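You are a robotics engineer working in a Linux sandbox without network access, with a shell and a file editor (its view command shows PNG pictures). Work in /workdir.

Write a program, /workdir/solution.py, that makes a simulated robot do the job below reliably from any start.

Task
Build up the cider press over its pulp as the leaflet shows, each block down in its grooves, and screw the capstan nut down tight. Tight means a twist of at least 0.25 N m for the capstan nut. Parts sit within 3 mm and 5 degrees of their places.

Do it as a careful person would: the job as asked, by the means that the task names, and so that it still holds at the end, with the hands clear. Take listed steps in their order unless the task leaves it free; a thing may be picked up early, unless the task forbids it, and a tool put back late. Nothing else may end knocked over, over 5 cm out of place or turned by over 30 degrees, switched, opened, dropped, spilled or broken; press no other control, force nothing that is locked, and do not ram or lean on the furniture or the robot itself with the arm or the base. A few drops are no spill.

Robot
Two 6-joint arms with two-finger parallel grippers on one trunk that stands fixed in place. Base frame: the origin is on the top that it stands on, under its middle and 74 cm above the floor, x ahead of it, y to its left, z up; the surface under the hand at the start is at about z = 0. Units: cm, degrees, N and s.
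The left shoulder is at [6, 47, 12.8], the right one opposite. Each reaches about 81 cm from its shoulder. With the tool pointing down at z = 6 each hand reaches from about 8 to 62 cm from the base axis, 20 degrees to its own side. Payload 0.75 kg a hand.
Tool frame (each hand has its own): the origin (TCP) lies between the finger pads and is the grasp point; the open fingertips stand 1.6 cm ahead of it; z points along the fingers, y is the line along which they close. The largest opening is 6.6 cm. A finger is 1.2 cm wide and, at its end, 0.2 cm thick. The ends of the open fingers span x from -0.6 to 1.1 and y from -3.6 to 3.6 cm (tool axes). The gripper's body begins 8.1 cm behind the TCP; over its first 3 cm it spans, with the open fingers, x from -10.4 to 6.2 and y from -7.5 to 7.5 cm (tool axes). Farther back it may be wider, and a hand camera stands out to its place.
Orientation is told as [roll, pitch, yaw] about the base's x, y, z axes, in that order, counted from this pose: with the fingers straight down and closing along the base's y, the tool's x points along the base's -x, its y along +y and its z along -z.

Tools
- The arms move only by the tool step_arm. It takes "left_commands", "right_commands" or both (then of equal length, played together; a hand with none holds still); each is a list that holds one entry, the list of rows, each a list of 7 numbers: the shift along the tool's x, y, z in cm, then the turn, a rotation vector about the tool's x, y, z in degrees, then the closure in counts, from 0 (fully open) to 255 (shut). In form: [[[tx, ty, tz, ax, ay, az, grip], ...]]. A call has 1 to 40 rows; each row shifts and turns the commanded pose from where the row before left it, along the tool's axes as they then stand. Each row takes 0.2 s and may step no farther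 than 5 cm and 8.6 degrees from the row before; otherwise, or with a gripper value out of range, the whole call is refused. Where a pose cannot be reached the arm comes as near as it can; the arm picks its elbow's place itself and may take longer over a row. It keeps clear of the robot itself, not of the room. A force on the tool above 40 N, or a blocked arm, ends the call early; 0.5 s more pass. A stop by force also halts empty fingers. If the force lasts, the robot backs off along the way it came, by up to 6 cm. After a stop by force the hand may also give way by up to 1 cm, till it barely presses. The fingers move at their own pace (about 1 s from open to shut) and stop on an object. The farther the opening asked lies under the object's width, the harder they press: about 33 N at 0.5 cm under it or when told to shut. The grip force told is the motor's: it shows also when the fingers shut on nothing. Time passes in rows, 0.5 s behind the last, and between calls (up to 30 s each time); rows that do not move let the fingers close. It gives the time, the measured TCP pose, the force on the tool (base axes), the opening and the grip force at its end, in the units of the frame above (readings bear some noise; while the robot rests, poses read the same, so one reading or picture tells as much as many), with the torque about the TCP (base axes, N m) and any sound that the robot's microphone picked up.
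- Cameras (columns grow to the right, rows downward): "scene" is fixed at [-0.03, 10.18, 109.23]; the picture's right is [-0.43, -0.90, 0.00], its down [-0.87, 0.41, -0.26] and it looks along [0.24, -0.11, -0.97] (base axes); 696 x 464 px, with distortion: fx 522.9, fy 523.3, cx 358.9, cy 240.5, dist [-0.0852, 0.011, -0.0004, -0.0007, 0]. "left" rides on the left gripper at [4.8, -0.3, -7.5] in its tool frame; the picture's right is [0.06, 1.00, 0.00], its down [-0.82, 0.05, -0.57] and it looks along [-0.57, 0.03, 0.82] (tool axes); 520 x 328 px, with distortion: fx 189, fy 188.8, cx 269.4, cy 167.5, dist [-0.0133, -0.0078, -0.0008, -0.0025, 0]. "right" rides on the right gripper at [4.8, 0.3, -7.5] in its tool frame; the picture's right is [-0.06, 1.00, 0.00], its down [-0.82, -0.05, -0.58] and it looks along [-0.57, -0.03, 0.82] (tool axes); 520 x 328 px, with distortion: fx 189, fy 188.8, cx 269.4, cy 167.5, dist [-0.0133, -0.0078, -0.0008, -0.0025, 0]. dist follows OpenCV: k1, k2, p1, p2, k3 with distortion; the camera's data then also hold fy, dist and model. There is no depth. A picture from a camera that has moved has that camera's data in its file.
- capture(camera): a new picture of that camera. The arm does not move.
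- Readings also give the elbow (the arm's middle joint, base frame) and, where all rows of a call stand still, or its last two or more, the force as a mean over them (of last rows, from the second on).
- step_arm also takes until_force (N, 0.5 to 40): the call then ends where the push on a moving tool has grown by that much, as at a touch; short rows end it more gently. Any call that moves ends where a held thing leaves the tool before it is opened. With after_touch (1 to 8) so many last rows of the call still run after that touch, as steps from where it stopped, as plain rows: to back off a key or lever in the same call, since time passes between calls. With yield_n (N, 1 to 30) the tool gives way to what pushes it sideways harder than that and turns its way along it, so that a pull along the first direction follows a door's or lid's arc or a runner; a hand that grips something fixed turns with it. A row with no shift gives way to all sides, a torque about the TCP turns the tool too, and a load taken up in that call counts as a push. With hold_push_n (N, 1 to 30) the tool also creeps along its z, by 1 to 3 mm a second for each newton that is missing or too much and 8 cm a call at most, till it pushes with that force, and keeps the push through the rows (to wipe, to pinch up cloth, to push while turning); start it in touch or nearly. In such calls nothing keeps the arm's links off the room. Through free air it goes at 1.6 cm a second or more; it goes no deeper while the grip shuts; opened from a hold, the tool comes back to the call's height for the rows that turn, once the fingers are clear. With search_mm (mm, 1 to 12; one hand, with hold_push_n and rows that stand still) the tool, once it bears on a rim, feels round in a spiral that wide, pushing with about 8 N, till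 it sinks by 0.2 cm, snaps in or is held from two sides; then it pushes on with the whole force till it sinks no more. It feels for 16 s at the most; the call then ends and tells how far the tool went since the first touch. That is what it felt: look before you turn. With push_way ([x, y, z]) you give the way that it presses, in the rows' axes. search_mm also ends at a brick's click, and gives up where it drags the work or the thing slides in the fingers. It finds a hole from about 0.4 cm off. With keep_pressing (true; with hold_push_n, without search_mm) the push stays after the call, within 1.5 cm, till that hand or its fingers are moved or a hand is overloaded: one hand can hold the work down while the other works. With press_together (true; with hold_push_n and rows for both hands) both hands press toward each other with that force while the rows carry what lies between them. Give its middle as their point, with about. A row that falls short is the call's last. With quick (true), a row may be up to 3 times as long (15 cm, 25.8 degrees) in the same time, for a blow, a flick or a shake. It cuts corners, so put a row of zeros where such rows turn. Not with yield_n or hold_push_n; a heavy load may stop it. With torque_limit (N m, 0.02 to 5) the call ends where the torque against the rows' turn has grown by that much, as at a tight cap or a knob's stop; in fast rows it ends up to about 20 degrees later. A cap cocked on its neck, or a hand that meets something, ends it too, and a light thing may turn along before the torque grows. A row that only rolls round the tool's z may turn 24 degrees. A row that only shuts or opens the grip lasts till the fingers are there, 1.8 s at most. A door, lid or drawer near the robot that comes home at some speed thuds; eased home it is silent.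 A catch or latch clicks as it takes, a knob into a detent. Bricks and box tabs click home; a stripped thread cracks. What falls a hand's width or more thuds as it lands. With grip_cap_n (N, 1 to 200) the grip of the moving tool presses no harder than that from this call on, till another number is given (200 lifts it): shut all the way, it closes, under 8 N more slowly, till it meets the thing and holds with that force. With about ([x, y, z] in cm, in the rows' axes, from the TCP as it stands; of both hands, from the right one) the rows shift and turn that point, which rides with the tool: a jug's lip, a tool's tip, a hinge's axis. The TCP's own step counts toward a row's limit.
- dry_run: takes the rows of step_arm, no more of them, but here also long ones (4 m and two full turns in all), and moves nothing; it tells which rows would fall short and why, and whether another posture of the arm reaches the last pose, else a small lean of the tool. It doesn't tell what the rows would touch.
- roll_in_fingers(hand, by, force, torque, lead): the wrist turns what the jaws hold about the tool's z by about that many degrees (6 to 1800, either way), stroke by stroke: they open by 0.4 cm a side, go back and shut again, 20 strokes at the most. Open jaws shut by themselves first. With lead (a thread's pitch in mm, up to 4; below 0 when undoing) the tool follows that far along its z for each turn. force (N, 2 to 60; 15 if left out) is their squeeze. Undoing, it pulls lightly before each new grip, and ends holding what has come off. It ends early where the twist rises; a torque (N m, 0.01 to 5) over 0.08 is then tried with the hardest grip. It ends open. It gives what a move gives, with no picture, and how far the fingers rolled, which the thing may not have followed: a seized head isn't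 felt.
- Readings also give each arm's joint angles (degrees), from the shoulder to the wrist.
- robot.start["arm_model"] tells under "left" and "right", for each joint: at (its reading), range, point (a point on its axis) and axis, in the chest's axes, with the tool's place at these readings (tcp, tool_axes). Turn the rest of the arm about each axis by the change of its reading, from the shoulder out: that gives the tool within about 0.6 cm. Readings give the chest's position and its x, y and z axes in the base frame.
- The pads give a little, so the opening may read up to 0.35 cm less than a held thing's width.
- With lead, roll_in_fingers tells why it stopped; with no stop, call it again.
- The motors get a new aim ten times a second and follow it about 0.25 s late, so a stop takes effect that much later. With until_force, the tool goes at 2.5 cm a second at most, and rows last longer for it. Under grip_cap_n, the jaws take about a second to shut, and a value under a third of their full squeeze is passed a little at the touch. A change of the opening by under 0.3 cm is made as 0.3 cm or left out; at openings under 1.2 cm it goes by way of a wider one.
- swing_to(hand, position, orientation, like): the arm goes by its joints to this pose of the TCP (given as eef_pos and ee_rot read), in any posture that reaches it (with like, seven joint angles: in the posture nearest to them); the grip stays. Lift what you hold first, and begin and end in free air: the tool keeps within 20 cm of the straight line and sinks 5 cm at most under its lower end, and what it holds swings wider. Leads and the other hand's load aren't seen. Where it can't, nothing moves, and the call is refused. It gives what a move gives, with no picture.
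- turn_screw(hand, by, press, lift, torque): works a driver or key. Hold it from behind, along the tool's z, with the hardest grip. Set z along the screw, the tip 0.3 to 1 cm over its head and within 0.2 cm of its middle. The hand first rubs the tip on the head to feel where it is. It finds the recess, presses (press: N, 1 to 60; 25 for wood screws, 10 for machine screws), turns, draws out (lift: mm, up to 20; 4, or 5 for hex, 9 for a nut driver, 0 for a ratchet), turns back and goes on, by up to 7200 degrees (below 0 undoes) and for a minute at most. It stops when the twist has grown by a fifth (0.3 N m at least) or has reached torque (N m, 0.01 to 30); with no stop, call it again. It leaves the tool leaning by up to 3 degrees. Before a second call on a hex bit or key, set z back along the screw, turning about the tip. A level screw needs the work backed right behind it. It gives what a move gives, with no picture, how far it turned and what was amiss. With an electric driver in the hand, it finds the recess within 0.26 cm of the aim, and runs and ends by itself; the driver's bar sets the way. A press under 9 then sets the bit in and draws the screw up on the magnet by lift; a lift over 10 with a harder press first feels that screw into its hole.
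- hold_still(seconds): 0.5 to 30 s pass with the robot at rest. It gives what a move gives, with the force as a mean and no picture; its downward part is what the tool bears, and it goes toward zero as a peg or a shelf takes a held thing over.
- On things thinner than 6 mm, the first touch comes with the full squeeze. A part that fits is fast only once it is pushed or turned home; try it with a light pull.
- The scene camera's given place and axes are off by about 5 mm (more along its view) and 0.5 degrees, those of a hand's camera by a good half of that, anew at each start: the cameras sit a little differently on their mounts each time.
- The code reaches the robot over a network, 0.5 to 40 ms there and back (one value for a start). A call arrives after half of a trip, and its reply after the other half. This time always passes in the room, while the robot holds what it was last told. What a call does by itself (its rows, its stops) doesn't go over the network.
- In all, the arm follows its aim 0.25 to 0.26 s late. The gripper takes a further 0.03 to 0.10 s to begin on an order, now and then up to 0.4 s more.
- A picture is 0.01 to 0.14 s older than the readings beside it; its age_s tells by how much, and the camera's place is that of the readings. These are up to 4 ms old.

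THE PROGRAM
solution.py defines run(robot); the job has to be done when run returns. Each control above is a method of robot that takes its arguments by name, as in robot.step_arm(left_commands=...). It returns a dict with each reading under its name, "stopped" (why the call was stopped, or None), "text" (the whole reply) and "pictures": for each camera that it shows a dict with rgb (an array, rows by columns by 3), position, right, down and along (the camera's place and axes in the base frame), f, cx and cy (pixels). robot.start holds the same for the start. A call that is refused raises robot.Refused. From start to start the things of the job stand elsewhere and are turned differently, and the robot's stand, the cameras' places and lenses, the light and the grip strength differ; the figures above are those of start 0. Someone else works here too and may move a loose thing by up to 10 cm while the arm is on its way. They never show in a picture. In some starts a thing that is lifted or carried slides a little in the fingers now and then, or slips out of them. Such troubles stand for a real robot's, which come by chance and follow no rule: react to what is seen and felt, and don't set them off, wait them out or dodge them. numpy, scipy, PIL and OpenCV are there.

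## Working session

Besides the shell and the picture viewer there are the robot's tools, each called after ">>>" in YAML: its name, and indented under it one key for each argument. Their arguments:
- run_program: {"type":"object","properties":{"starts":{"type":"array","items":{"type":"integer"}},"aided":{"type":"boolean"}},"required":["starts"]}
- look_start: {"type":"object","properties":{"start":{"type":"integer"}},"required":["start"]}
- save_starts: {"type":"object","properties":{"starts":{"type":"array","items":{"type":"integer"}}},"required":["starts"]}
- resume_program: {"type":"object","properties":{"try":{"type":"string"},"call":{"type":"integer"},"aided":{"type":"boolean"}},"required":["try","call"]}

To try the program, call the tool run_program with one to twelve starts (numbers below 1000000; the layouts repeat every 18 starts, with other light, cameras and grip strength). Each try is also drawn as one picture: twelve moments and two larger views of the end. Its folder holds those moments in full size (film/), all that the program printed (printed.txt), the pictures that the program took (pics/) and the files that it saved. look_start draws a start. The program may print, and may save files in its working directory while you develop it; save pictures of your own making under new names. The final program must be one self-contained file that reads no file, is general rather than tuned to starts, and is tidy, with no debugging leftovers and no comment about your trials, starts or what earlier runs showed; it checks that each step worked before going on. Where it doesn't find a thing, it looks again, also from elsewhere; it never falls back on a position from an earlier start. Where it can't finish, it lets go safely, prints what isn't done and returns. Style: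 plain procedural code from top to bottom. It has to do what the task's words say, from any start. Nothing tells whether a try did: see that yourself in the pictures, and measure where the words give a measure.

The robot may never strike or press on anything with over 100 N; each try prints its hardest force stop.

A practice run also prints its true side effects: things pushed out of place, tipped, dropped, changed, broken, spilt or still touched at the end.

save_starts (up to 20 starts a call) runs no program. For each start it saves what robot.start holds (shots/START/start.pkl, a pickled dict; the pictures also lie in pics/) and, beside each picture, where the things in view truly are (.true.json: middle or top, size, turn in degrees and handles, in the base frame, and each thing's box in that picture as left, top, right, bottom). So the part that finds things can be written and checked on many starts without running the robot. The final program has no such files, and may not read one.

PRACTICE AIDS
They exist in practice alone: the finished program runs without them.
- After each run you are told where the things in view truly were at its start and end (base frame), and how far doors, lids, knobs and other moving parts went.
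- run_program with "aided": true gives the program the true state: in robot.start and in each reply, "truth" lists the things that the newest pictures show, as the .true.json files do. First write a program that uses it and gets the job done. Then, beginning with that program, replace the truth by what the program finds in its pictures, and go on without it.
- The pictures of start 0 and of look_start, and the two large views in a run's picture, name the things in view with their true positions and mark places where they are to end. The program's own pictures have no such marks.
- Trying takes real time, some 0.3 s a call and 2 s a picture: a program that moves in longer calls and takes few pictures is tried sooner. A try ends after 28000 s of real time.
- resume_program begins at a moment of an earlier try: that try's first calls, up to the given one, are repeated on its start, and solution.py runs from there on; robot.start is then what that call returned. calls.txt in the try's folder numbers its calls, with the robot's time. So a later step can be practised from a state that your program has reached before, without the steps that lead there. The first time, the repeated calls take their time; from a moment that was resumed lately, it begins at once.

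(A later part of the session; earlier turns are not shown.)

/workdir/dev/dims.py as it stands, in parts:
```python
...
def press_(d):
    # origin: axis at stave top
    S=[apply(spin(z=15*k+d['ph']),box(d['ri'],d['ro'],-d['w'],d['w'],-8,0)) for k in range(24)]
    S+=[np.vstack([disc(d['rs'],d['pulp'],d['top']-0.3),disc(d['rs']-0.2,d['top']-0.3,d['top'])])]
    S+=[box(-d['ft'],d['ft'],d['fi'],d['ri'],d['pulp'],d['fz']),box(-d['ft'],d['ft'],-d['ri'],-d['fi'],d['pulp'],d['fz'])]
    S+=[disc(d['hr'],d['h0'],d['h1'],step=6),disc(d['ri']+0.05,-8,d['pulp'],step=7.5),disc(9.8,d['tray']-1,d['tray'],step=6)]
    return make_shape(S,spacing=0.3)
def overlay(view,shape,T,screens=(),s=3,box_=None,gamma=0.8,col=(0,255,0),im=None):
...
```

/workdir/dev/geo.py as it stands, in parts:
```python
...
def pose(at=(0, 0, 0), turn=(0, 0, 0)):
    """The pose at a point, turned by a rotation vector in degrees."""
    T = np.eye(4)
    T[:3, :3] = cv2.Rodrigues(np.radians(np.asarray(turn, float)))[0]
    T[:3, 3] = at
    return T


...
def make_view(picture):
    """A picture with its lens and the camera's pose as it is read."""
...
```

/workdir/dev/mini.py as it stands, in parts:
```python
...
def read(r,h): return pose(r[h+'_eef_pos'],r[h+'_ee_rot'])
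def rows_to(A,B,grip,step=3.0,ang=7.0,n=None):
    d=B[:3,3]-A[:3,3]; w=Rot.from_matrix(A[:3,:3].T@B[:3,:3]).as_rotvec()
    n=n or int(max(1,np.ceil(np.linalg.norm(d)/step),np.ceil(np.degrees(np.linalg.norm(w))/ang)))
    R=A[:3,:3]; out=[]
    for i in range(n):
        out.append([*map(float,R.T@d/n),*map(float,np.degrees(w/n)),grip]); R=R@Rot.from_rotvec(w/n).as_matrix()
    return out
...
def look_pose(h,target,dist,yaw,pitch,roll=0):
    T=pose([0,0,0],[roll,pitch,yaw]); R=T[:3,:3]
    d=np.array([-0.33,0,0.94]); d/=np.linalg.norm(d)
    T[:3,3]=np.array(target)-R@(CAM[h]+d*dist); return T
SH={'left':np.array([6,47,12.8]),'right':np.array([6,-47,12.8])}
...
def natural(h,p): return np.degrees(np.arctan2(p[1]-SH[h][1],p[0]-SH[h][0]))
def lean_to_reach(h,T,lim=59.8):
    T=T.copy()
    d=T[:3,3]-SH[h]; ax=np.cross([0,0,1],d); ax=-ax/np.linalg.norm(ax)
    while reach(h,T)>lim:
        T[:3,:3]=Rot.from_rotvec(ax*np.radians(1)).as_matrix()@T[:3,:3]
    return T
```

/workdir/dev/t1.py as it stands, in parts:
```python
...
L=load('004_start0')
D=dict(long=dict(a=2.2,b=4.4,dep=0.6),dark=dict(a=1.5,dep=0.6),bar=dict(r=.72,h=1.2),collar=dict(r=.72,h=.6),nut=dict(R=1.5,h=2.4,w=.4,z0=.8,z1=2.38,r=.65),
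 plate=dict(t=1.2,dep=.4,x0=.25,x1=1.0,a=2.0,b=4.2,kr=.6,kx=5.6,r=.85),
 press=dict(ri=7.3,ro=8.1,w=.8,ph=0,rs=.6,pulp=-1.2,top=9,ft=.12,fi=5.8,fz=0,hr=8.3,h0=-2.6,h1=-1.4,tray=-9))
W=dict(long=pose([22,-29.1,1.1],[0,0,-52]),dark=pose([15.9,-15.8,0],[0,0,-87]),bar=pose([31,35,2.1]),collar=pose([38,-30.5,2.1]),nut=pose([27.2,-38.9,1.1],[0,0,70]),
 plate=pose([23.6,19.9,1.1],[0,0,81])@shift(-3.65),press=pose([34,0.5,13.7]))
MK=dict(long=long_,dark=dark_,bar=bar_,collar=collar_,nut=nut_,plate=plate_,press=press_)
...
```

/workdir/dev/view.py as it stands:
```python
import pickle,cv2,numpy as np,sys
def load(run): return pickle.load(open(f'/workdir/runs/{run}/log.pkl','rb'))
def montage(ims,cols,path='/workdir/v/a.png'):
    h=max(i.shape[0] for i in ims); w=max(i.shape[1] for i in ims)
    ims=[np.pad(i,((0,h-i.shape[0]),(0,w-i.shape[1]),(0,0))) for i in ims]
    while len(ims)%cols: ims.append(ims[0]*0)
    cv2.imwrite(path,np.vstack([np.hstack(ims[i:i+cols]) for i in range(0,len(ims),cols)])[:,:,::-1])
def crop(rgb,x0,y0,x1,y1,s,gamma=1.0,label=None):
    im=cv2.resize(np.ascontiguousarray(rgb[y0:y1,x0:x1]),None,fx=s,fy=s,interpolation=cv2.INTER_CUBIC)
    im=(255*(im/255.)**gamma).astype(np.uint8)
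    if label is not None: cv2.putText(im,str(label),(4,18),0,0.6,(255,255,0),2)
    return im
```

```bash
cd /workdir/dev; cat > t3.py <<'EOF'
from t1 import *
P=pickle.load(open('/workdir/dev/poses0.pkl','rb'))
D['press']={'ri': 7.35, 'ro': 8.1, 'w': 0.85, 'ph': 0, 'rs': 0.7, 'pulp': -1.2, 'top': 7.95, 'ft': 0.15, 'fi': 5.925, 'fz': 0, 'hr': 8.3, 'h0': -2.45, 'h1': -1.2, 'tray': -10.0}
D['plate']={'t': 1.35, 'dep': 0.475, 'x0': 0.25, 'x1': 0.95, 'a': 2.2, 'b': 4.425, 'kr': 0.7, 'kx': 5.6, 'r': 0.925}
D['nut']={'R': 1.55, 'h': 2.4, 'w': 0.475, 'z0': 0.65, 'z1': 2.38, 'r': 0.75}
sh=press_(D['press'])
A=[];b=[]
for i,l in enumerate(L):
    if l['tag']!='press': continue
    v=make_view(l['pic']); T=fit(v,sh,P[i],[1,1,1,5,5,5],spans=(4,3,2,2,2))[0]; P[i]=T
    c=inv(T)[:3,3]; print(i,c.round(2),(v['read'][:3,3]-c).round(2),six(inv(T)@inv(v['read']))[3:].round(1))
    for k in range(3):
        row=np.zeros(7); row[0]=c[k]; row[1+k+3*(l['hand']=='right')]=1; A.append(row); b.append(v['read'][k,3])
print(np.linalg.lstsq(np.array(A),np.array(b),rcond=None)[0].round(3))
ims=[]
for i in (13,16,38,15):
    v=make_view(L[i]['pic']); ims.append(overlay(v,sh,P[i],s=3.5,box_=(160,0,380,210)))
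montage(ims,2)
ims=[]
for i in (2,4,6,28,29,33):
    v=make_view(L[i]['pic']); t=L[i]['tag']; s=MK[t](D[t]); r=fit(v,s,P[i],[1,1,1,5,5,5],spans=(5,4,3,2,2,2)); true=W[t]@inv(r[0])
    print(i,r[1],(true[:3,3]-v['read'][:3,3]).round(2),six(true@inv(v['read']))[3:].round(1))
    ims.append(overlay(v,s,r[0],s=2.5 if t=='plate' else 4.5,gamma=0.6))
montage(ims,3,'/workdir/v/b.png')
EOF
python3 t3.py
```

```text
12 [-4.72  8.64 19.32] [34.27  0.58 14.53] [-0.4 -0.2  0.3]
13 [-7.3  12.49 11.66] [34.29  0.57 14.61] [-0.6 -0.2  0.4]
14 [-14.65   5.5   17.18] [34.29  0.68 14.55] [-0.4 -0.2  0.3]
15 [ 2.25 15.58 17.15] [34.21  0.35 14.59] [-0.8  0.1  0.4]
16 [-8.86 15.24  6.06] [34.33  0.5  14.7 ] [-0.7 -0.1  0.5]
34 [-5.04 -8.52 18.99] [34.31  0.53 14.57] [ 0.7 -0.1 -0.2]
35 [ -7.45 -12.45  11.53] [34.32  0.5  14.67] [ 0.9 -0.  -0.1]
36 [-14.78  -5.45  17.05] [34.32  0.39 14.57] [ 0.9 -0.2  0.1]
37 [  2.53 -15.57  17.21] [34.19  0.78 14.69] [ 0.7  0.2 -0.3]
38 [ -8.83 -14.94   5.8 ] [34.34  0.45 14.7 ] [ 0.8  0.2 -0.1]
[ 0.989 34.203  0.665 14.756 34.222  0.401 14.799]
2 0.6611710632077878 [-0.34 -0.31  0.15] [-0.1 -0.   0.7]
4 0.755944256023708 [-0.09 -0.45  0.07] [-0.2 -0.2  0.8]
6 0.7070494802922151 [-0.26  0.09  0.1 ] [-0.4  0.2  1. ]
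28 0.5938308735656228 [-0.19  0.13  0.08] [ 0.6 -0.3 -0. ]
29 0.7045343968250977 [-0.47 -0.02 -0.03] [ 0.3 -0.6 -0.8]
33 0.7090841323438482 [ 0.06  0.61 -0.24] [-0.5  0.3  0.1]
```

View /workdir/v/a.png

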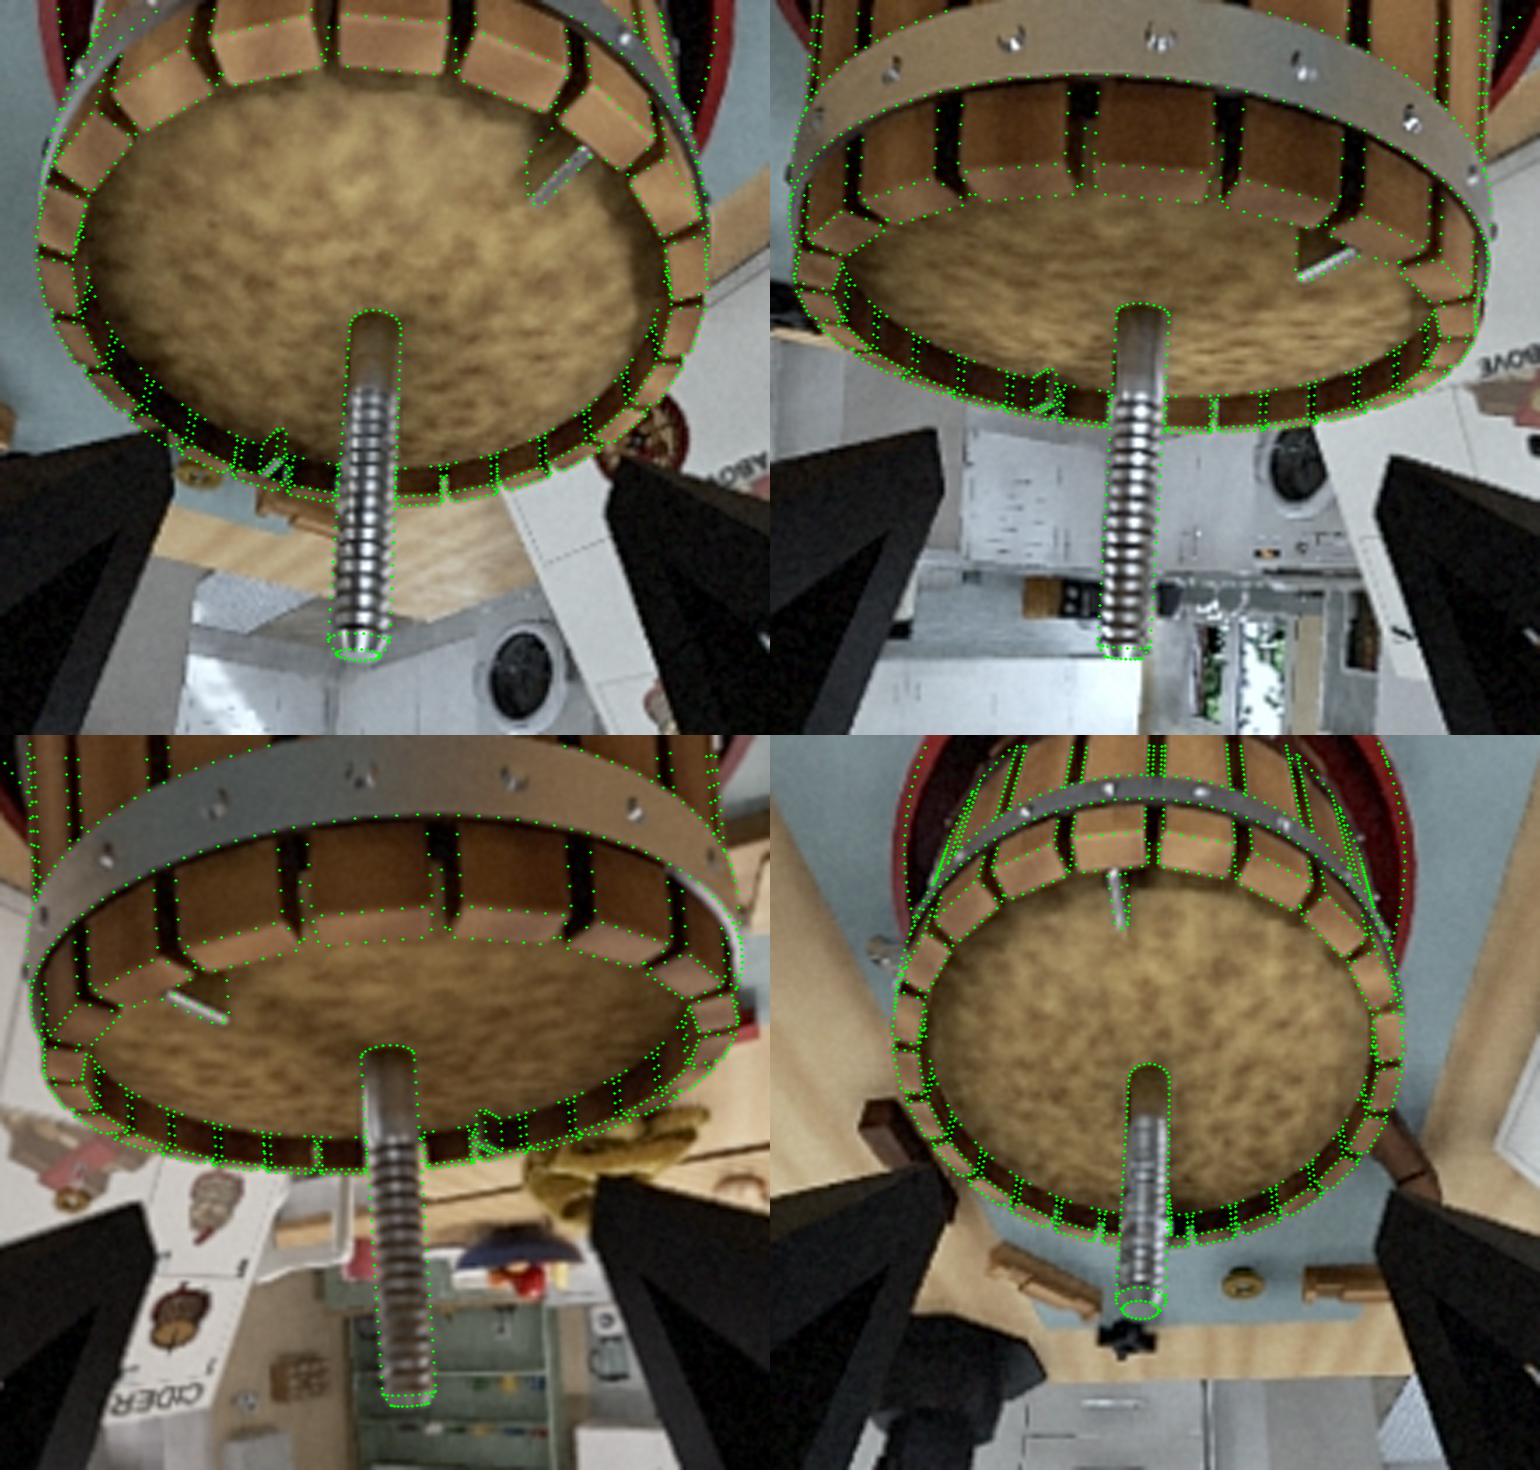

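View /workdir/v/b.png

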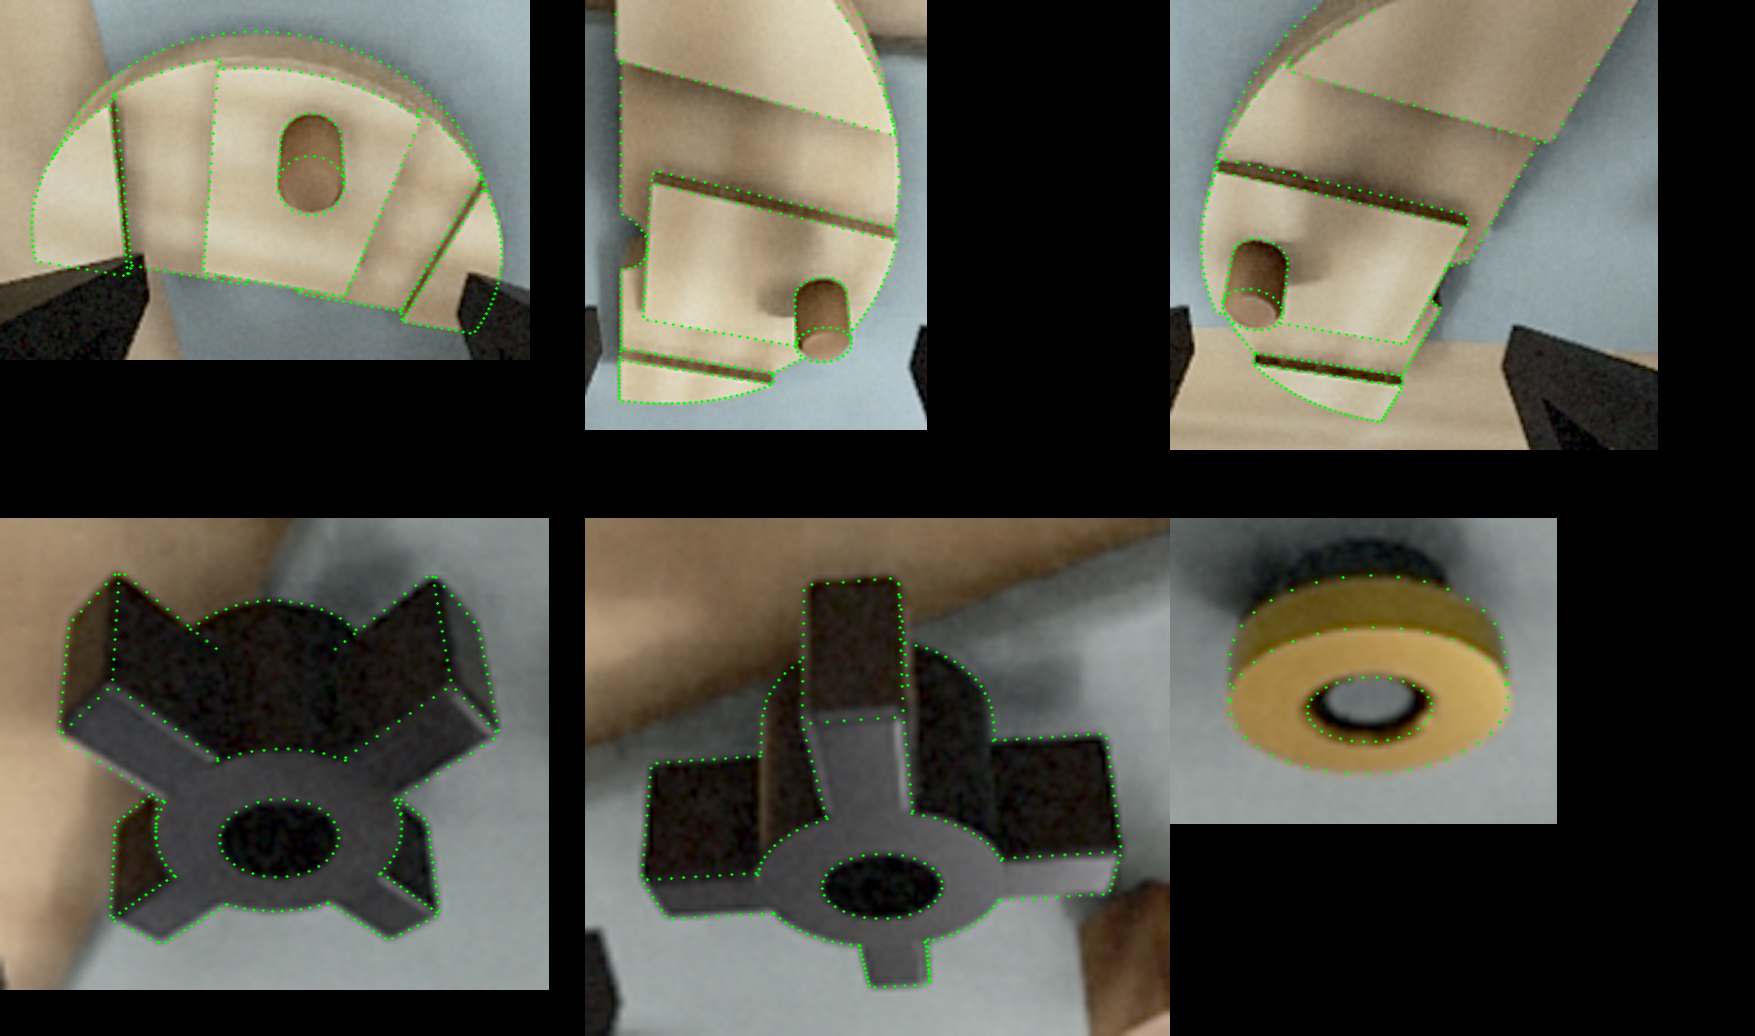

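```bash
cd /workdir
cat dev/mini.py > solution.py; cat >> solution.py <<'EOF'
def run(robot):
    S={'r':robot.start}; log=[]; C={h:read(robot.start,h) for h in SH}; G={h:0 for h in SH}
    def go(**kw):
        n=max(len(rows_to(C[h],T,0,4.5,8)) for h,T in kw.items())
        S['r']=robot.step_arm(**{h+'_commands':[rows_to(C[h],T,G[h],n=n)] for h,T in kw.items()})
        for h,T in kw.items():
            C[h]=T; A=read(S['r'],h)
            if np.linalg.norm(A[:3,3]-T[:3,3])>1.5: print('short',h,T[:3,3],A[:3,3],S['r']['stopped']); C[h]=A
    def snap(c,tag,thing=None):
        r=robot.capture(camera=c); log.append(dict(tag=tag,hand=c,thing=thing,pic=r['pictures'][c],state={k:v for k,v in S['r'].items() if k!='pictures'},truth=r.get('truth')))
    for c in SH: log.append(dict(tag='start',hand=c,pic=robot.start['pictures'][c],state={k:v for k,v in S['r'].items() if k!='pictures'}))
    park={'left':pose([28,52,28],[0,0,13]),'right':pose([26,-56,28],[0,0,-24])}
    go(**park); snap('scene','scene')
    T=log[-1]['truth']; T=T['things'] if isinstance(T,dict) else T
    things={h:[t for t in T if t['name'] in n] for h,n in (('left',('half plate','thrust bar')),('right',('long block','dark block','brass collar','capstan nut')))}
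    board=[t for t in T if t['name']=='cider press board'][0]['centre']
    rng=np.random.default_rng(int(abs(robot.start['pictures']['scene']['position'][0])*100))
    for h in SH:
        for t in things[h]:
            c=np.array(t['centre']); nat=natural(h,c)
            yaw=nat+(t['yaw']-nat+90)%180-90 if 'block' in t['name'] or 'bar' in t['name'] else nat+rng.uniform(-60,60)
            near=np.hypot(*(c[:2]-board[:2]))<21 or c[0]>board[0]+11
            P=pose([0,0,0],[0,-rng.uniform(0,20),yaw]); P[:3,3]=c-P[:3,2]*(15 if near else rng.uniform(7,11))
            P=lean_to_reach(h,P)
            go(**{h:P}); snap(h,t['name'],t)
            if near:
                Q=P.copy(); Q[2,3]+=5; go(**{h:lean_to_reach(h,Q)})
        s=1 if h=='left' else -1
        go(**{h:lean_to_reach(h,pose([board[0]-6,board[1]+s*14,27],[0,0,-60*s]))})
        go(**{h:lean_to_reach(h,look_pose(h,[board[0],board[1],16],20,-60*s,-20))}); snap(h,'press')
        go(**{h:lean_to_reach(h,pose([board[0]-6,board[1]+s*20,27],[0,0,-60*s]))})
        go(**{h:park[h]})
    pickle.dump(log,open('log.pkl','wb'))
EOF
```

```text
(no output)
```

>>> run_program:
  starts: [21,23,24,26,27,28]
  aided: true

```text
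start 21: the program crashed; ended at 3 s after 2 calls; force stops 0; side effects: none; picture: runs/005_start21/film.png
truly, at the start (base frame, cm): half plate middle [20.2, 20.7, 2.9], turned 158.0 degrees; half plate middle [41.7, 19.7, 2.9], turned -113.0 degrees; long block middle [16.0, 1.3, 1.0], turned 94.0 degrees; long block middle [44.4, -26.2, 2.4], turned 90.0 degrees; dark block middle [26.5, -22.0, 2.4], turned 0.0 degrees; dark block middle [47.3, -7.7, 2.4], turned 104.0 degrees; thrust bar middle [31.0, 35.0, 2.7], turned 0.0 degrees; brass collar middle [38.0, -30.5, 2.4], turned -90.0 degrees; capstan nut middle [23.8, -33.3, 2.3], turned 61.0 degrees; basket press middle [32.8, 0.5, 11.9], turned -90.0 degrees; cider press board middle [34.0, 0.5, 1.3], turned -90.0 degrees; cider press leaflet middle [62.2, 11.5, 13.3], turned -90.0 degrees
truly, at the end (base frame, cm): half plate middle [20.2, 20.7, 2.9], turned 158.0 degrees; half plate middle [41.7, 19.7, 2.9], turned -113.0 degrees; long block middle [16.0, 1.3, 1.0], turned 94.0 degrees; long block middle [44.4, -26.2, 2.4], turned 90.0 degrees; dark block middle [26.5, -22.0, 2.4], turned 0.0 degrees; dark block middle [47.3, -7.7, 2.4], turned 104.0 degrees; thrust bar middle [31.0, 35.0, 2.7], turned 0.0 degrees; brass collar middle [38.0, -30.5, 2.4], turned -90.0 degrees; capstan nut middle [23.8, -33.3, 2.3], turned 61.0 degrees; yellow t-shirt middle [42.8, 60.9, 3.3], its own corners (two of the hem, then the upper outer ends) [[41.3, 56.5, 0.1], [40.9, 62.0, 0.1], [40.9, 70.8, 0.1], [48.0, 56.4, 0.1]], the middle of its top edge [43.0, 63.9, 5.7], 19% lying open
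Traceback (most recent call last):
  File "solution.py", line 43, in run
    board=[t for t in T if t['name']=='cider press board'][0]['centre']
          ~~~~~~~~~~~~~~~~~~~~~~~~~~~~~~~~~~~~~~~~~~~~~~~~^^^
IndexError: list index out of range

start 23: the program crashed; ended at 2 s after 2 calls; force stops 0; side effects: none; picture: runs/005_start23/film.png
truly, at the start (base frame, cm): half plate middle [22.0, 20.5, 2.9], turned -31.0 degrees; half plate middle [39.2, 22.0, 2.9], turned -90.0 degrees; long block middle [17.6, -33.5, 1.3], turned 88.0 degrees; long block middle [37.2, -38.3, 2.4], turned 140.0 degrees; dark block middle [26.0, -43.4, 1.0], turned 10.0 degrees; dark block middle [45.4, -21.0, 2.4], turned 156.0 degrees; thrust bar middle [31.0, 35.0, 2.7], turned 0.0 degrees; brass collar middle [38.0, -30.5, 2.4], turned -90.0 degrees; capstan nut middle [24.4, -28.9, 2.3], turned 77.0 degrees; yellow t-shirt middle [42.8, 60.9, 3.3], its own corners (two of the hem, then the upper outer ends) [[41.3, 56.5, 0.1], [40.9, 62.0, 0.1], [40.9, 70.8, 0.1], [48.0, 56.4, 0.1]], the middle of its top edge [43.0, 63.9, 5.7], 19% lying open; basket press middle [32.8, 0.5, 11.9], turned -90.0 degrees; cider press board middle [34.0, 0.5, 1.3], turned -90.0 degrees
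truly, at the end (base frame, cm): half plate middle [22.0, 20.5, 2.9], turned -31.0 degrees; half plate middle [39.2, 22.0, 2.9], turned -90.0 degrees; long block middle [17.6, -33.5, 1.3], turned 88.0 degrees; long block middle [37.2, -38.3, 2.4], turned 140.0 degrees; dark block middle [26.0, -43.4, 1.0], turned 10.0 degrees; dark block middle [45.4, -21.0, 2.4], turned 156.0 degrees; thrust bar middle [31.0, 35.0, 2.7], turned 0.0 degrees; brass collar middle [38.0, -30.5, 2.4], turned -90.0 degrees; capstan nut middle [24.4, -28.9, 2.3], turned 77.0 degrees; yellow t-shirt middle [42.8, 60.9, 3.3], its own corners (two of the hem, then the upper outer ends) [[41.3, 56.5, 0.1], [40.9, 62.0, 0.1], [40.9, 70.8, 0.1], [48.0, 56.4, 0.1]], the middle of its top edge [43.0, 63.9, 5.7], 19% lying open
Traceback (most recent call last):
  File "solution.py", line 43, in run
    board=[t for t in T if t['name']=='cider press board'][0]['centre']
          ~~~~~~~~~~~~~~~~~~~~~~~~~~~~~~~~~~~~~~~~~~~~~~~~^^^
IndexError: list index out of range

start 24: the program crashed; ended at 3 s after 2 calls; force stops 0; side effects: none; picture: runs/005_start24/film.png
truly, at the start (base frame, cm): half plate middle [18.5, 21.6, 2.8], turned 16.0 degrees; half plate middle [42.2, 20.8, 2.9], turned 42.0 degrees; long block middle [24.4, -14.3, 2.4], turned 10.0 degrees; long block middle [49.3, -26.0, 2.4], turned -163.0 degrees; dark block middle [24.5, -38.4, 2.4], turned 87.0 degrees; dark block middle [45.2, -17.4, 2.4], turned -33.0 degrees; thrust bar middle [31.0, 35.0, 2.7], turned 0.0 degrees; brass collar middle [38.0, -30.5, 2.4], turned -90.0 degrees; capstan nut middle [16.9, -2.7, 1.4], turned 88.0 degrees; basket press middle [32.8, 0.5, 11.9], turned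 -90.0 degrees; cider press board middle [34.0, 0.5, 1.3], turned -90.0 degrees; cider press leaflet middle [63.4, 4.2, 13.3], turned -92.0 degrees
truly, at the end (base frame, cm): half plate middle [18.5, 21.6, 2.8], turned 16.0 degrees; half plate middle [42.2, 20.8, 2.9], turned 42.0 degrees; long block middle [24.4, -14.3, 2.4], turned 10.0 degrees; long block middle [49.3, -26.0, 2.4], turned -163.0 degrees; dark block middle [24.5, -38.4, 2.4], turned 87.0 degrees; dark block middle [45.2, -17.4, 2.4], turned -33.0 degrees; thrust bar middle [31.0, 35.0, 2.7], turned 0.0 degrees; brass collar middle [38.0, -30.5, 2.4], turned -90.0 degrees; capstan nut middle [16.9, -2.7, 1.4], turned 88.0 degrees; yellow t-shirt middle [42.8, 60.9, 3.3], its own corners (two of the hem, then the upper outer ends) [[41.3, 56.5, 0.1], [40.9, 62.0, 0.1], [40.9, 70.8, 0.1], [48.0, 56.4, 0.1]], the middle of its top edge [43.0, 63.9, 5.7], 19% lying open
Traceback (most recent call last):
  File "solution.py", line 43, in run
    board=[t for t in T if t['name']=='cider press board'][0]['centre']
          ~~~~~~~~~~~~~~~~~~~~~~~~~~~~~~~~~~~~~~~~~~~~~~~~^^^
IndexError: list index out of range

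start 26: the program crashed; ended at 3 s after 2 calls; force stops 0; side effects: none; picture: runs/005_start26/film.png
truly, at the start (base frame, cm): half plate middle [17.0, 24.4, 2.6], turned -157.0 degrees; half plate middle [43.5, 21.5, 2.9], turned -170.0 degrees; long block middle [26.7, -24.6, 2.4], turned -32.0 degrees; long block middle [47.9, -27.5, 2.4], turned -110.0 degrees; dark block middle [16.6, -24.7, 1.9], turned -113.0 degrees; dark block middle [46.9, -15.0, 2.4], turned -149.0 degrees; thrust bar middle [31.0, 35.0, 2.7], turned 0.0 degrees; brass collar middle [38.0, -30.5, 2.4], turned -90.0 degrees; capstan nut middle [17.5, -35.1, 1.7], turned -17.0 degrees; basket press middle [32.8, 0.5, 11.9], turned -90.0 degrees; cider press board middle [34.0, 0.5, 1.3], turned -90.0 degrees; cider press leaflet middle [63.1, 7.2, 13.3], turned -91.0 degrees
truly, at the end (base frame, cm): half plate middle [17.0, 24.4, 2.6], turned -157.0 degrees; half plate middle [43.5, 21.5, 2.9], turned -170.0 degrees; long block middle [26.7, -24.6, 2.4], turned -32.0 degrees; long block middle [47.9, -27.5, 2.4], turned -110.0 degrees; dark block middle [16.6, -24.7, 1.9], turned -113.0 degrees; dark block middle [46.9, -15.0, 2.4], turned -149.0 degrees; thrust bar middle [31.0, 35.0, 2.7], turned 0.0 degrees; brass collar middle [38.0, -30.5, 2.4], turned -90.0 degrees; capstan nut middle [17.5, -35.1, 1.7], turned -17.0 degrees; yellow t-shirt middle [42.8, 60.9, 3.3], its own corners (two of the hem, then the upper outer ends) [[41.3, 56.5, 0.1], [40.9, 62.0, 0.1], [40.9, 70.8, 0.1], [48.0, 56.4, 0.1]], the middle of its top edge [43.0, 63.9, 5.7], 19% lying open
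Traceback (most recent call last):
  File "solution.py", line 43, in run
    board=[t for t in T if t['name']=='cider press board'][0]['centre']
          ~~~~~~~~~~~~~~~~~~~~~~~~~~~~~~~~~~~~~~~~~~~~~~~~^^^
IndexError: list index out of range

start 27: the program crashed; ended at 3 s after 2 calls; force stops 0; side effects: none; picture: runs/005_start27/film.png
truly, at the start (base frame, cm): half plate middle [24.1, 19.9, 2.9], turned -141.0 degrees; half plate middle [40.7, 20.8, 2.9], turned -80.0 degrees; long block middle [16.6, -2.1, 1.0], turned -85.0 degrees; long block middle [36.4, -23.0, 2.4], turned -39.0 degrees; dark block middle [17.4, -26.8, 2.1], turned 5.0 degrees; dark block middle [51.9, -13.1, 1.0], turned 93.0 degrees; thrust bar middle [31.0, 35.0, 2.7], turned 0.0 degrees; brass collar middle [38.0, -30.5, 2.4], turned -90.0 degrees; capstan nut middle [20.0, -37.6, 2.3], turned 176.0 degrees; basket press middle [32.8, 0.5, 11.9], turned -90.0 degrees; cider press board middle [34.0, 0.5, 1.3], turned -90.0 degrees; cider press leaflet middle [63.4, 1.5, 13.3], turned -91.0 degrees
truly, at the end (base frame, cm): half plate middle [24.1, 19.9, 2.9], turned -141.0 degrees; half plate middle [40.7, 20.8, 2.9], turned -80.0 degrees; long block middle [16.6, -2.1, 1.0], turned -85.0 degrees; long block middle [36.4, -23.0, 2.4], turned -39.0 degrees; dark block middle [17.4, -26.8, 2.1], turned 5.0 degrees; dark block middle [51.9, -13.1, 1.0], turned 93.0 degrees; thrust bar middle [31.0, 35.0, 2.7], turned 0.0 degrees; brass collar middle [38.0, -30.5, 2.4], turned -90.0 degrees; capstan nut middle [20.0, -37.6, 2.3], turned 176.0 degrees; yellow t-shirt middle [42.8, 60.9, 3.3], its own corners (two of the hem, then the upper outer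 ends) [[41.3, 56.5, 0.1], [40.9, 62.0, 0.1], [40.9, 70.8, 0.1], [48.0, 56.4, 0.1]], the middle of its top edge [43.0, 63.9, 5.7], 19% lying open
Traceback (most recent call last):
  File "solution.py", line 43, in run
    board=[t for t in T if t['name']=='cider press board'][0]['centre']
          ~~~~~~~~~~~~~~~~~~~~~~~~~~~~~~~~~~~~~~~~~~~~~~~~^^^
IndexError: list index out of range

start 28: the program crashed; ended at 2 s after 2 calls; force stops 0; side effects: none; picture: runs/005_start28/film.png
truly, at the start (base frame, cm): half plate middle [18.3, 22.6, 2.7], turned -105.0 degrees; half plate middle [42.6, 14.9, 2.9], turned 56.0 degrees; long block middle [20.0, -20.8, 2.4], turned -145.0 degrees; long block middle [43.5, -28.3, 2.4], turned -15.0 degrees; dark block middle [24.8, -33.0, 2.4], turned -95.0 degrees; dark block middle [39.5, -18.8, 2.4], turned -27.0 degrees; thrust bar middle [31.0, 30.0, 2.7], turned 0.0 degrees; brass collar middle [38.0, -35.5, 2.4], turned -90.0 degrees; capstan nut middle [17.4, -35.7, 1.7], turned -61.0 degrees; basket press middle [32.8, -4.5, 11.9], turned -90.0 degrees; yellow t-shirt middle [42.8, 55.9, 3.3], its own corners (two of the hem, then the upper outer ends) [[41.3, 51.5, 0.1], [40.9, 57.0, 0.1], [40.9, 65.8, 0.1], [48.0, 51.4, 0.1]], the middle of its top edge [43.0, 58.9, 5.7], 19% lying open; cider press board middle [34.0, -4.5, 1.3], turned -90.0 degrees; cider press leaflet middle [62.2, -10.8, 13.3], turned -92.0 degrees
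truly, at the end (base frame, cm): half plate middle [18.3, 22.6, 2.7], turned -105.0 degrees; half plate middle [42.6, 14.9, 2.9], turned 56.0 degrees; long block middle [20.0, -20.8, 2.4], turned -145.0 degrees; long block middle [43.5, -28.3, 2.4], turned -15.0 degrees; dark block middle [24.8, -33.0, 2.4], turned -95.0 degrees; dark block middle [39.5, -18.8, 2.4], turned -27.0 degrees; thrust bar middle [31.0, 30.0, 2.7], turned 0.0 degrees; brass collar middle [38.0, -35.5, 2.4], turned -90.0 degrees; capstan nut middle [17.4, -35.7, 1.7], turned -61.0 degrees; yellow t-shirt middle [42.8, 55.9, 3.3], its own corners (two of the hem, then the upper outer ends) [[41.3, 51.5, 0.1], [40.9, 57.0, 0.1], [40.9, 65.8, 0.1], [48.0, 51.4, 0.1]], the middle of its top edge [43.0, 58.9, 5.7], 19% lying open
Traceback (most recent call last):
  File "solution.py", line 43, in run
    board=[t for t in T if t['name']=='cider press board'][0]['centre']
          ~~~~~~~~~~~~~~~~~~~~~~~~~~~~~~~~~~~~~~~~~~~~~~~~^^^
IndexError: list index out of range
```

```bash
ls -la --time-style=full-iso /workdir/runs/*/log.pkl
```

```text
-rw-r--r-- 1 agent agent  5082755 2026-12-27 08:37:00.272842741 +0000 /workdir/runs/003_start0/log.pkl
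-rw-r--r-- 1 agent agent 20657049 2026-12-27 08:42:45.200842741 +0000 /workdir/runs/004_start0/log.pkl
```

```bash
cd /workdir; python3 - <<'EOF'
s=open('solution.py').read()
s=s.replace("""    board=[t for t in T if t['name']=='cider press board'][0]['centre']
""","""    T0=robot.start['truth']; T0=T0['things'] if isinstance(T0,dict) else T0; log[0]['truth']=T0
    board=[t for t in T0+T if t['name']=='cider press board'][0]['centre']
""")
s=s.replace("""    pickle.dump(log""","""    if board[0]==34 and board[1]==0.5 and any(abs(t['centre'][0]-20.2)<0.11 for t in T):
        go(left=pose([30,28,14],[0,15,-30]))
        for g in (0,90,170,255):
            S['r']=robot.step_arm(left_commands=[[[0,0,0,0,0,0,g]]*3]); snap('left','finger')
        G['left']=255
        go(left=pose([22,16,28],[0,0,-30])); 
        go(left=pose([17,8,22],[0,0,0]),right=pose([16,-22,22],[0,-45,90]))
        go(right=pose([16,-8,24],[0,-50,90]))
        for g in (255,0):
            G['left']=g
            for yaw in ((0,-45,-90,-135,-180) if g else (-180,-90,0)):
                go(left=pose([17,8,22],[0,0,yaw])); snap('right','other')
    pickle.dump(log""")
open('solution.py','w').write(s)
EOF
```

```text
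(no output)
```

>>> run_program:
  starts: [21,23,24,26,27,28]
  aided: true

```text
start 21: the program ran to its end; ended at 71 s after 61 calls; force stops 0; side effects: none; picture: runs/006_start21/film.png
truly, at the start (base frame, cm): half plate middle [20.2, 20.7, 2.9], turned 158.0 degrees; half plate middle [41.7, 19.7, 2.9], turned -113.0 degrees; long block middle [16.0, 1.3, 1.0], turned 94.0 degrees; long block middle [44.4, -26.2, 2.4], turned 90.0 degrees; dark block middle [26.5, -22.0, 2.4], turned 0.0 degrees; dark block middle [47.3, -7.7, 2.4], turned 104.0 degrees; thrust bar middle [31.0, 35.0, 2.7], turned 0.0 degrees; brass collar middle [38.0, -30.5, 2.4], turned -90.0 degrees; capstan nut middle [23.8, -33.3, 2.3], turned 61.0 degrees; basket press middle [32.8, 0.5, 11.9], turned -90.0 degrees; cider press board middle [34.0, 0.5, 1.3], turned -90.0 degrees; cider press leaflet middle [62.2, 11.5, 13.3], turned -90.0 degrees
truly, at the end (base frame, cm): half plate middle [20.2, 20.7, 2.9], turned 158.0 degrees; half plate middle [41.7, 19.7, 2.9], turned -113.0 degrees; long block middle [16.0, 1.3, 1.0], turned 94.0 degrees; long block middle [44.4, -26.2, 2.4], turned 90.0 degrees; dark block middle [26.5, -22.0, 2.4], turned 0.0 degrees; dark block middle [47.3, -7.7, 2.4], turned 104.0 degrees; thrust bar middle [31.0, 35.0, 2.7], turned 0.0 degrees; brass collar middle [38.0, -30.5, 2.4], turned -90.0 degrees; basket press middle [32.8, 0.5, 11.9], turned -90.0 degrees; cider press board middle [34.0, 0.5, 1.3], turned -90.0 degrees
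short right [47.66833296 -9.1773028  22.32253019] [47.91 -8.99 20.83] None
short right [31.45785148 -4.5031304  26.06100076] [30.92 -5.49 27.34] None

start 23: the program ran to its end; ended at 44 s after 31 calls; force stops 0; side effects: none; picture: runs/006_start23/film.png
truly, at the start (base frame, cm): half plate middle [22.0, 20.5, 2.9], turned -31.0 degrees; half plate middle [39.2, 22.0, 2.9], turned -90.0 degrees; long block middle [17.6, -33.5, 1.3], turned 88.0 degrees; long block middle [37.2, -38.3, 2.4], turned 140.0 degrees; dark block middle [26.0, -43.4, 1.0], turned 10.0 degrees; dark block middle [45.4, -21.0, 2.4], turned 156.0 degrees; thrust bar middle [31.0, 35.0, 2.7], turned 0.0 degrees; brass collar middle [38.0, -30.5, 2.4], turned -90.0 degrees; capstan nut middle [24.4, -28.9, 2.3], turned 77.0 degrees; yellow t-shirt middle [42.8, 60.9, 3.3], its own corners (two of the hem, then the upper outer ends) [[41.3, 56.5, 0.1], [40.9, 62.0, 0.1], [40.9, 70.8, 0.1], [48.0, 56.4, 0.1]], the middle of its top edge [43.0, 63.9, 5.7], 19% lying open; basket press middle [32.8, 0.5, 11.9], turned -90.0 degrees; cider press board middle [34.0, 0.5, 1.3], turned -90.0 degrees
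truly, at the end (base frame, cm): half plate middle [22.0, 20.5, 2.9], turned -31.0 degrees; half plate middle [39.2, 22.0, 2.9], turned -90.0 degrees; long block middle [17.6, -33.5, 1.3], turned 88.0 degrees; long block middle [37.2, -38.3, 2.4], turned 140.0 degrees; dark block middle [26.0, -43.4, 1.0], turned 10.0 degrees; dark block middle [45.4, -21.0, 2.4], turned 156.0 degrees; thrust bar middle [31.0, 35.0, 2.7], turned 0.0 degrees; brass collar middle [38.0, -30.5, 2.4], turned -90.0 degrees; capstan nut middle [24.4, -28.9, 2.3], turned 77.0 degrees; yellow t-shirt middle [42.8, 60.9, 3.3], its own corners (two of the hem, then the upper outer ends) [[41.3, 56.5, 0.1], [40.9, 62.0, 0.1], [40.9, 70.8, 0.1], [48.0, 56.4, 0.1]], the middle of its top edge [43.0, 63.9, 5.7], 19% lying open

start 24: the program ran to its end; ended at 42 s after 34 calls; force stops 0; side effects: none; picture: runs/006_start24/film.png
truly, at the start (base frame, cm): half plate middle [18.5, 21.6, 2.8], turned 16.0 degrees; half plate middle [42.2, 20.8, 2.9], turned 42.0 degrees; long block middle [24.4, -14.3, 2.4], turned 10.0 degrees; long block middle [49.3, -26.0, 2.4], turned -163.0 degrees; dark block middle [24.5, -38.4, 2.4], turned 87.0 degrees; dark block middle [45.2, -17.4, 2.4], turned -33.0 degrees; thrust bar middle [31.0, 35.0, 2.7], turned 0.0 degrees; brass collar middle [38.0, -30.5, 2.4], turned -90.0 degrees; capstan nut middle [16.9, -2.7, 1.4], turned 88.0 degrees; basket press middle [32.8, 0.5, 11.9], turned -90.0 degrees; cider press board middle [34.0, 0.5, 1.3], turned -90.0 degrees; cider press leaflet middle [63.4, 4.2, 13.3], turned -92.0 degrees
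truly, at the end (base frame, cm): half plate middle [18.5, 21.6, 2.8], turned 16.0 degrees; half plate middle [42.2, 20.8, 2.9], turned 42.0 degrees; long block middle [24.4, -14.3, 2.4], turned 10.0 degrees; long block middle [49.3, -26.0, 2.4], turned -163.0 degrees; dark block middle [24.5, -38.4, 2.4], turned 87.0 degrees; dark block middle [45.2, -17.4, 2.4], turned -33.0 degrees; thrust bar middle [31.0, 35.0, 2.7], turned 0.0 degrees; brass collar middle [38.0, -30.5, 2.4], turned -90.0 degrees; capstan nut middle [16.9, -2.7, 1.4], turned 88.0 degrees; yellow t-shirt middle [42.8, 60.9, 3.3], its own corners (two of the hem, then the upper outer ends) [[41.3, 56.5, 0.1], [40.9, 62.0, 0.1], [40.9, 70.8, 0.1], [48.0, 56.4, 0.1]], the middle of its top edge [43.0, 63.9, 5.7], 19% lying open

start 26: the program ran to its end; ended at 38 s after 32 calls; force stops 0; side effects: none; picture: runs/006_start26/film.png
truly, at the start (base frame, cm): half plate middle [17.0, 24.4, 2.6], turned -157.0 degrees; half plate middle [43.5, 21.5, 2.9], turned -170.0 degrees; long block middle [26.7, -24.6, 2.4], turned -32.0 degrees; long block middle [47.9, -27.5, 2.4], turned -110.0 degrees; dark block middle [16.6, -24.7, 1.9], turned -113.0 degrees; dark block middle [46.9, -15.0, 2.4], turned -149.0 degrees; thrust bar middle [31.0, 35.0, 2.7], turned 0.0 degrees; brass collar middle [38.0, -30.5, 2.4], turned -90.0 degrees; capstan nut middle [17.5, -35.1, 1.7], turned -17.0 degrees; basket press middle [32.8, 0.5, 11.9], turned -90.0 degrees; cider press board middle [34.0, 0.5, 1.3], turned -90.0 degrees; cider press leaflet middle [63.1, 7.2, 13.3], turned -91.0 degrees
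truly, at the end (base frame, cm): half plate middle [17.0, 24.4, 2.6], turned -157.0 degrees; half plate middle [43.5, 21.5, 2.9], turned -170.0 degrees; long block middle [26.7, -24.6, 2.4], turned -32.0 degrees; long block middle [47.9, -27.5, 2.4], turned -110.0 degrees; dark block middle [16.6, -24.7, 1.9], turned -113.0 degrees; dark block middle [46.9, -15.0, 2.4], turned -149.0 degrees; thrust bar middle [31.0, 35.0, 2.7], turned 0.0 degrees; brass collar middle [38.0, -30.5, 2.4], turned -90.0 degrees; capstan nut middle [17.5, -35.1, 1.7], turned -17.0 degrees; yellow t-shirt middle [42.8, 60.9, 3.3], its own corners (two of the hem, then the upper outer ends) [[41.3, 56.5, 0.1], [40.9, 62.0, 0.1], [40.9, 70.8, 0.1], [48.0, 56.4, 0.1]], the middle of its top edge [43.0, 63.9, 5.7], 19% lying open

start 27: the program ran to its end; ended at 46 s after 32 calls; force stops 0; side effects: none; picture: runs/006_start27/film.png
truly, at the start (base frame, cm): half plate middle [24.1, 19.9, 2.9], turned -141.0 degrees; half plate middle [40.7, 20.8, 2.9], turned -80.0 degrees; long block middle [16.6, -2.1, 1.0], turned -85.0 degrees; long block middle [36.4, -23.0, 2.4], turned -39.0 degrees; dark block middle [17.4, -26.8, 2.1], turned 5.0 degrees; dark block middle [51.9, -13.1, 1.0], turned 93.0 degrees; thrust bar middle [31.0, 35.0, 2.7], turned 0.0 degrees; brass collar middle [38.0, -30.5, 2.4], turned -90.0 degrees; capstan nut middle [20.0, -37.6, 2.3], turned 176.0 degrees; basket press middle [32.8, 0.5, 11.9], turned -90.0 degrees; cider press board middle [34.0, 0.5, 1.3], turned -90.0 degrees; cider press leaflet middle [63.4, 1.5, 13.3], turned -91.0 degrees
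truly, at the end (base frame, cm): half plate middle [24.1, 19.9, 2.9], turned -141.0 degrees; half plate middle [40.7, 20.8, 2.9], turned -80.0 degrees; long block middle [16.6, -2.1, 1.0], turned -85.0 degrees; long block middle [36.4, -23.0, 2.4], turned -39.0 degrees; dark block middle [17.4, -26.8, 2.1], turned 5.0 degrees; dark block middle [51.9, -13.1, 1.0], turned 93.0 degrees; thrust bar middle [31.0, 35.0, 2.7], turned 0.0 degrees; brass collar middle [38.0, -30.5, 2.4], turned -90.0 degrees; capstan nut middle [20.0, -37.6, 2.3], turned 176.0 degrees; yellow t-shirt middle [42.8, 60.9, 3.3], its own corners (two of the hem, then the upper outer ends) [[41.3, 56.5, 0.1], [40.9, 62.0, 0.1], [40.9, 70.8, 0.1], [48.0, 56.4, 0.1]], the middle of its top edge [43.0, 63.9, 5.7], 19% lying open

start 28: the program ran to its end; ended at 38 s after 31 calls; force stops 0; side effects: none; picture: runs/006_start28/film.png
truly, at the start (base frame, cm): half plate middle [18.3, 22.6, 2.7], turned -105.0 degrees; half plate middle [42.6, 14.9, 2.9], turned 56.0 degrees; long block middle [20.0, -20.8, 2.4], turned -145.0 degrees; long block middle [43.5, -28.3, 2.4], turned -15.0 degrees; dark block middle [24.8, -33.0, 2.4], turned -95.0 degrees; dark block middle [39.5, -18.8, 2.4], turned -27.0 degrees; thrust bar middle [31.0, 30.0, 2.7], turned 0.0 degrees; brass collar middle [38.0, -35.5, 2.4], turned -90.0 degrees; capstan nut middle [17.4, -35.7, 1.7], turned -61.0 degrees; basket press middle [32.8, -4.5, 11.9], turned -90.0 degrees; yellow t-shirt middle [42.8, 55.9, 3.3], its own corners (two of the hem, then the upper outer ends) [[41.3, 51.5, 0.1], [40.9, 57.0, 0.1], [40.9, 65.8, 0.1], [48.0, 51.4, 0.1]], the middle of its top edge [43.0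, 58.9, 5.7], 19% lying open; cider press board middle [34.0, -4.5, 1.3], turned -90.0 degrees; cider press leaflet middle [62.2, -10.8, 13.3], turned -92.0 degrees
truly, at the end (base frame, cm): half plate middle [12.8, 24.9, 1.8], turned -91.0 degrees; half plate middle [42.6, 14.9, 2.9], turned 56.0 degrees; long block middle [20.0, -20.8, 2.4], turned -145.0 degrees; long block middle [43.5, -28.3, 2.4], turned -15.0 degrees; dark block middle [24.8, -33.0, 2.4], turned -95.0 degrees; dark block middle [39.5, -18.8, 2.4], turned -27.0 degrees; thrust bar middle [31.0, 30.0, 2.7], turned 0.0 degrees; brass collar middle [38.0, -35.5, 2.4], turned -90.0 degrees; capstan nut middle [17.4, -35.7, 1.7], turned -61.0 degrees; yellow t-shirt middle [42.8, 55.9, 3.3], its own corners (two of the hem, then the upper outer ends) [[41.3, 51.5, 0.1], [40.9, 57.0, 0.1], [40.9, 65.8, 0.1], [48.0, 51.4, 0.1]], the middle of its top edge [43.0, 58.9, 5.7], 19% lying open
```

```bash
ls -la --time-style=full-iso /workdir/runs/*/log.pkl
```

```text
-rw-r--r-- 1 agent agent  5082755 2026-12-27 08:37:00.272842741 +0000 /workdir/runs/003_start0/log.pkl
-rw-r--r-- 1 agent agent 20657049 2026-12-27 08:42:45.200842741 +0000 /workdir/runs/004_start0/log.pkl
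-rw-r--r-- 1 agent agent 13913019 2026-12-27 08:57:00.020842741 +0000 /workdir/runs/006_start21/log.pkl
-rw-r--r-- 1 agent agent  7703009 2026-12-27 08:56:15.916842741 +0000 /workdir/runs/006_start23/log.pkl
-rw-r--r-- 1 agent agent  7702204 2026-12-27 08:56:45.752842741 +0000 /workdir/runs/006_start24/log.pkl
-rw-r--r-- 1 agent agent  7702175 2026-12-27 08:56:10.324842741 +0000 /workdir/runs/006_start26/log.pkl
-rw-r--r-- 1 agent agent  7702486 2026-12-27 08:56:47.864842741 +0000 /workdir/runs/006_start27/log.pkl
-rw-r--r-- 1 agent agent  7704021 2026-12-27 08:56:13.328842741 +0000 /workdir/runs/006_start28/log.pkl
```

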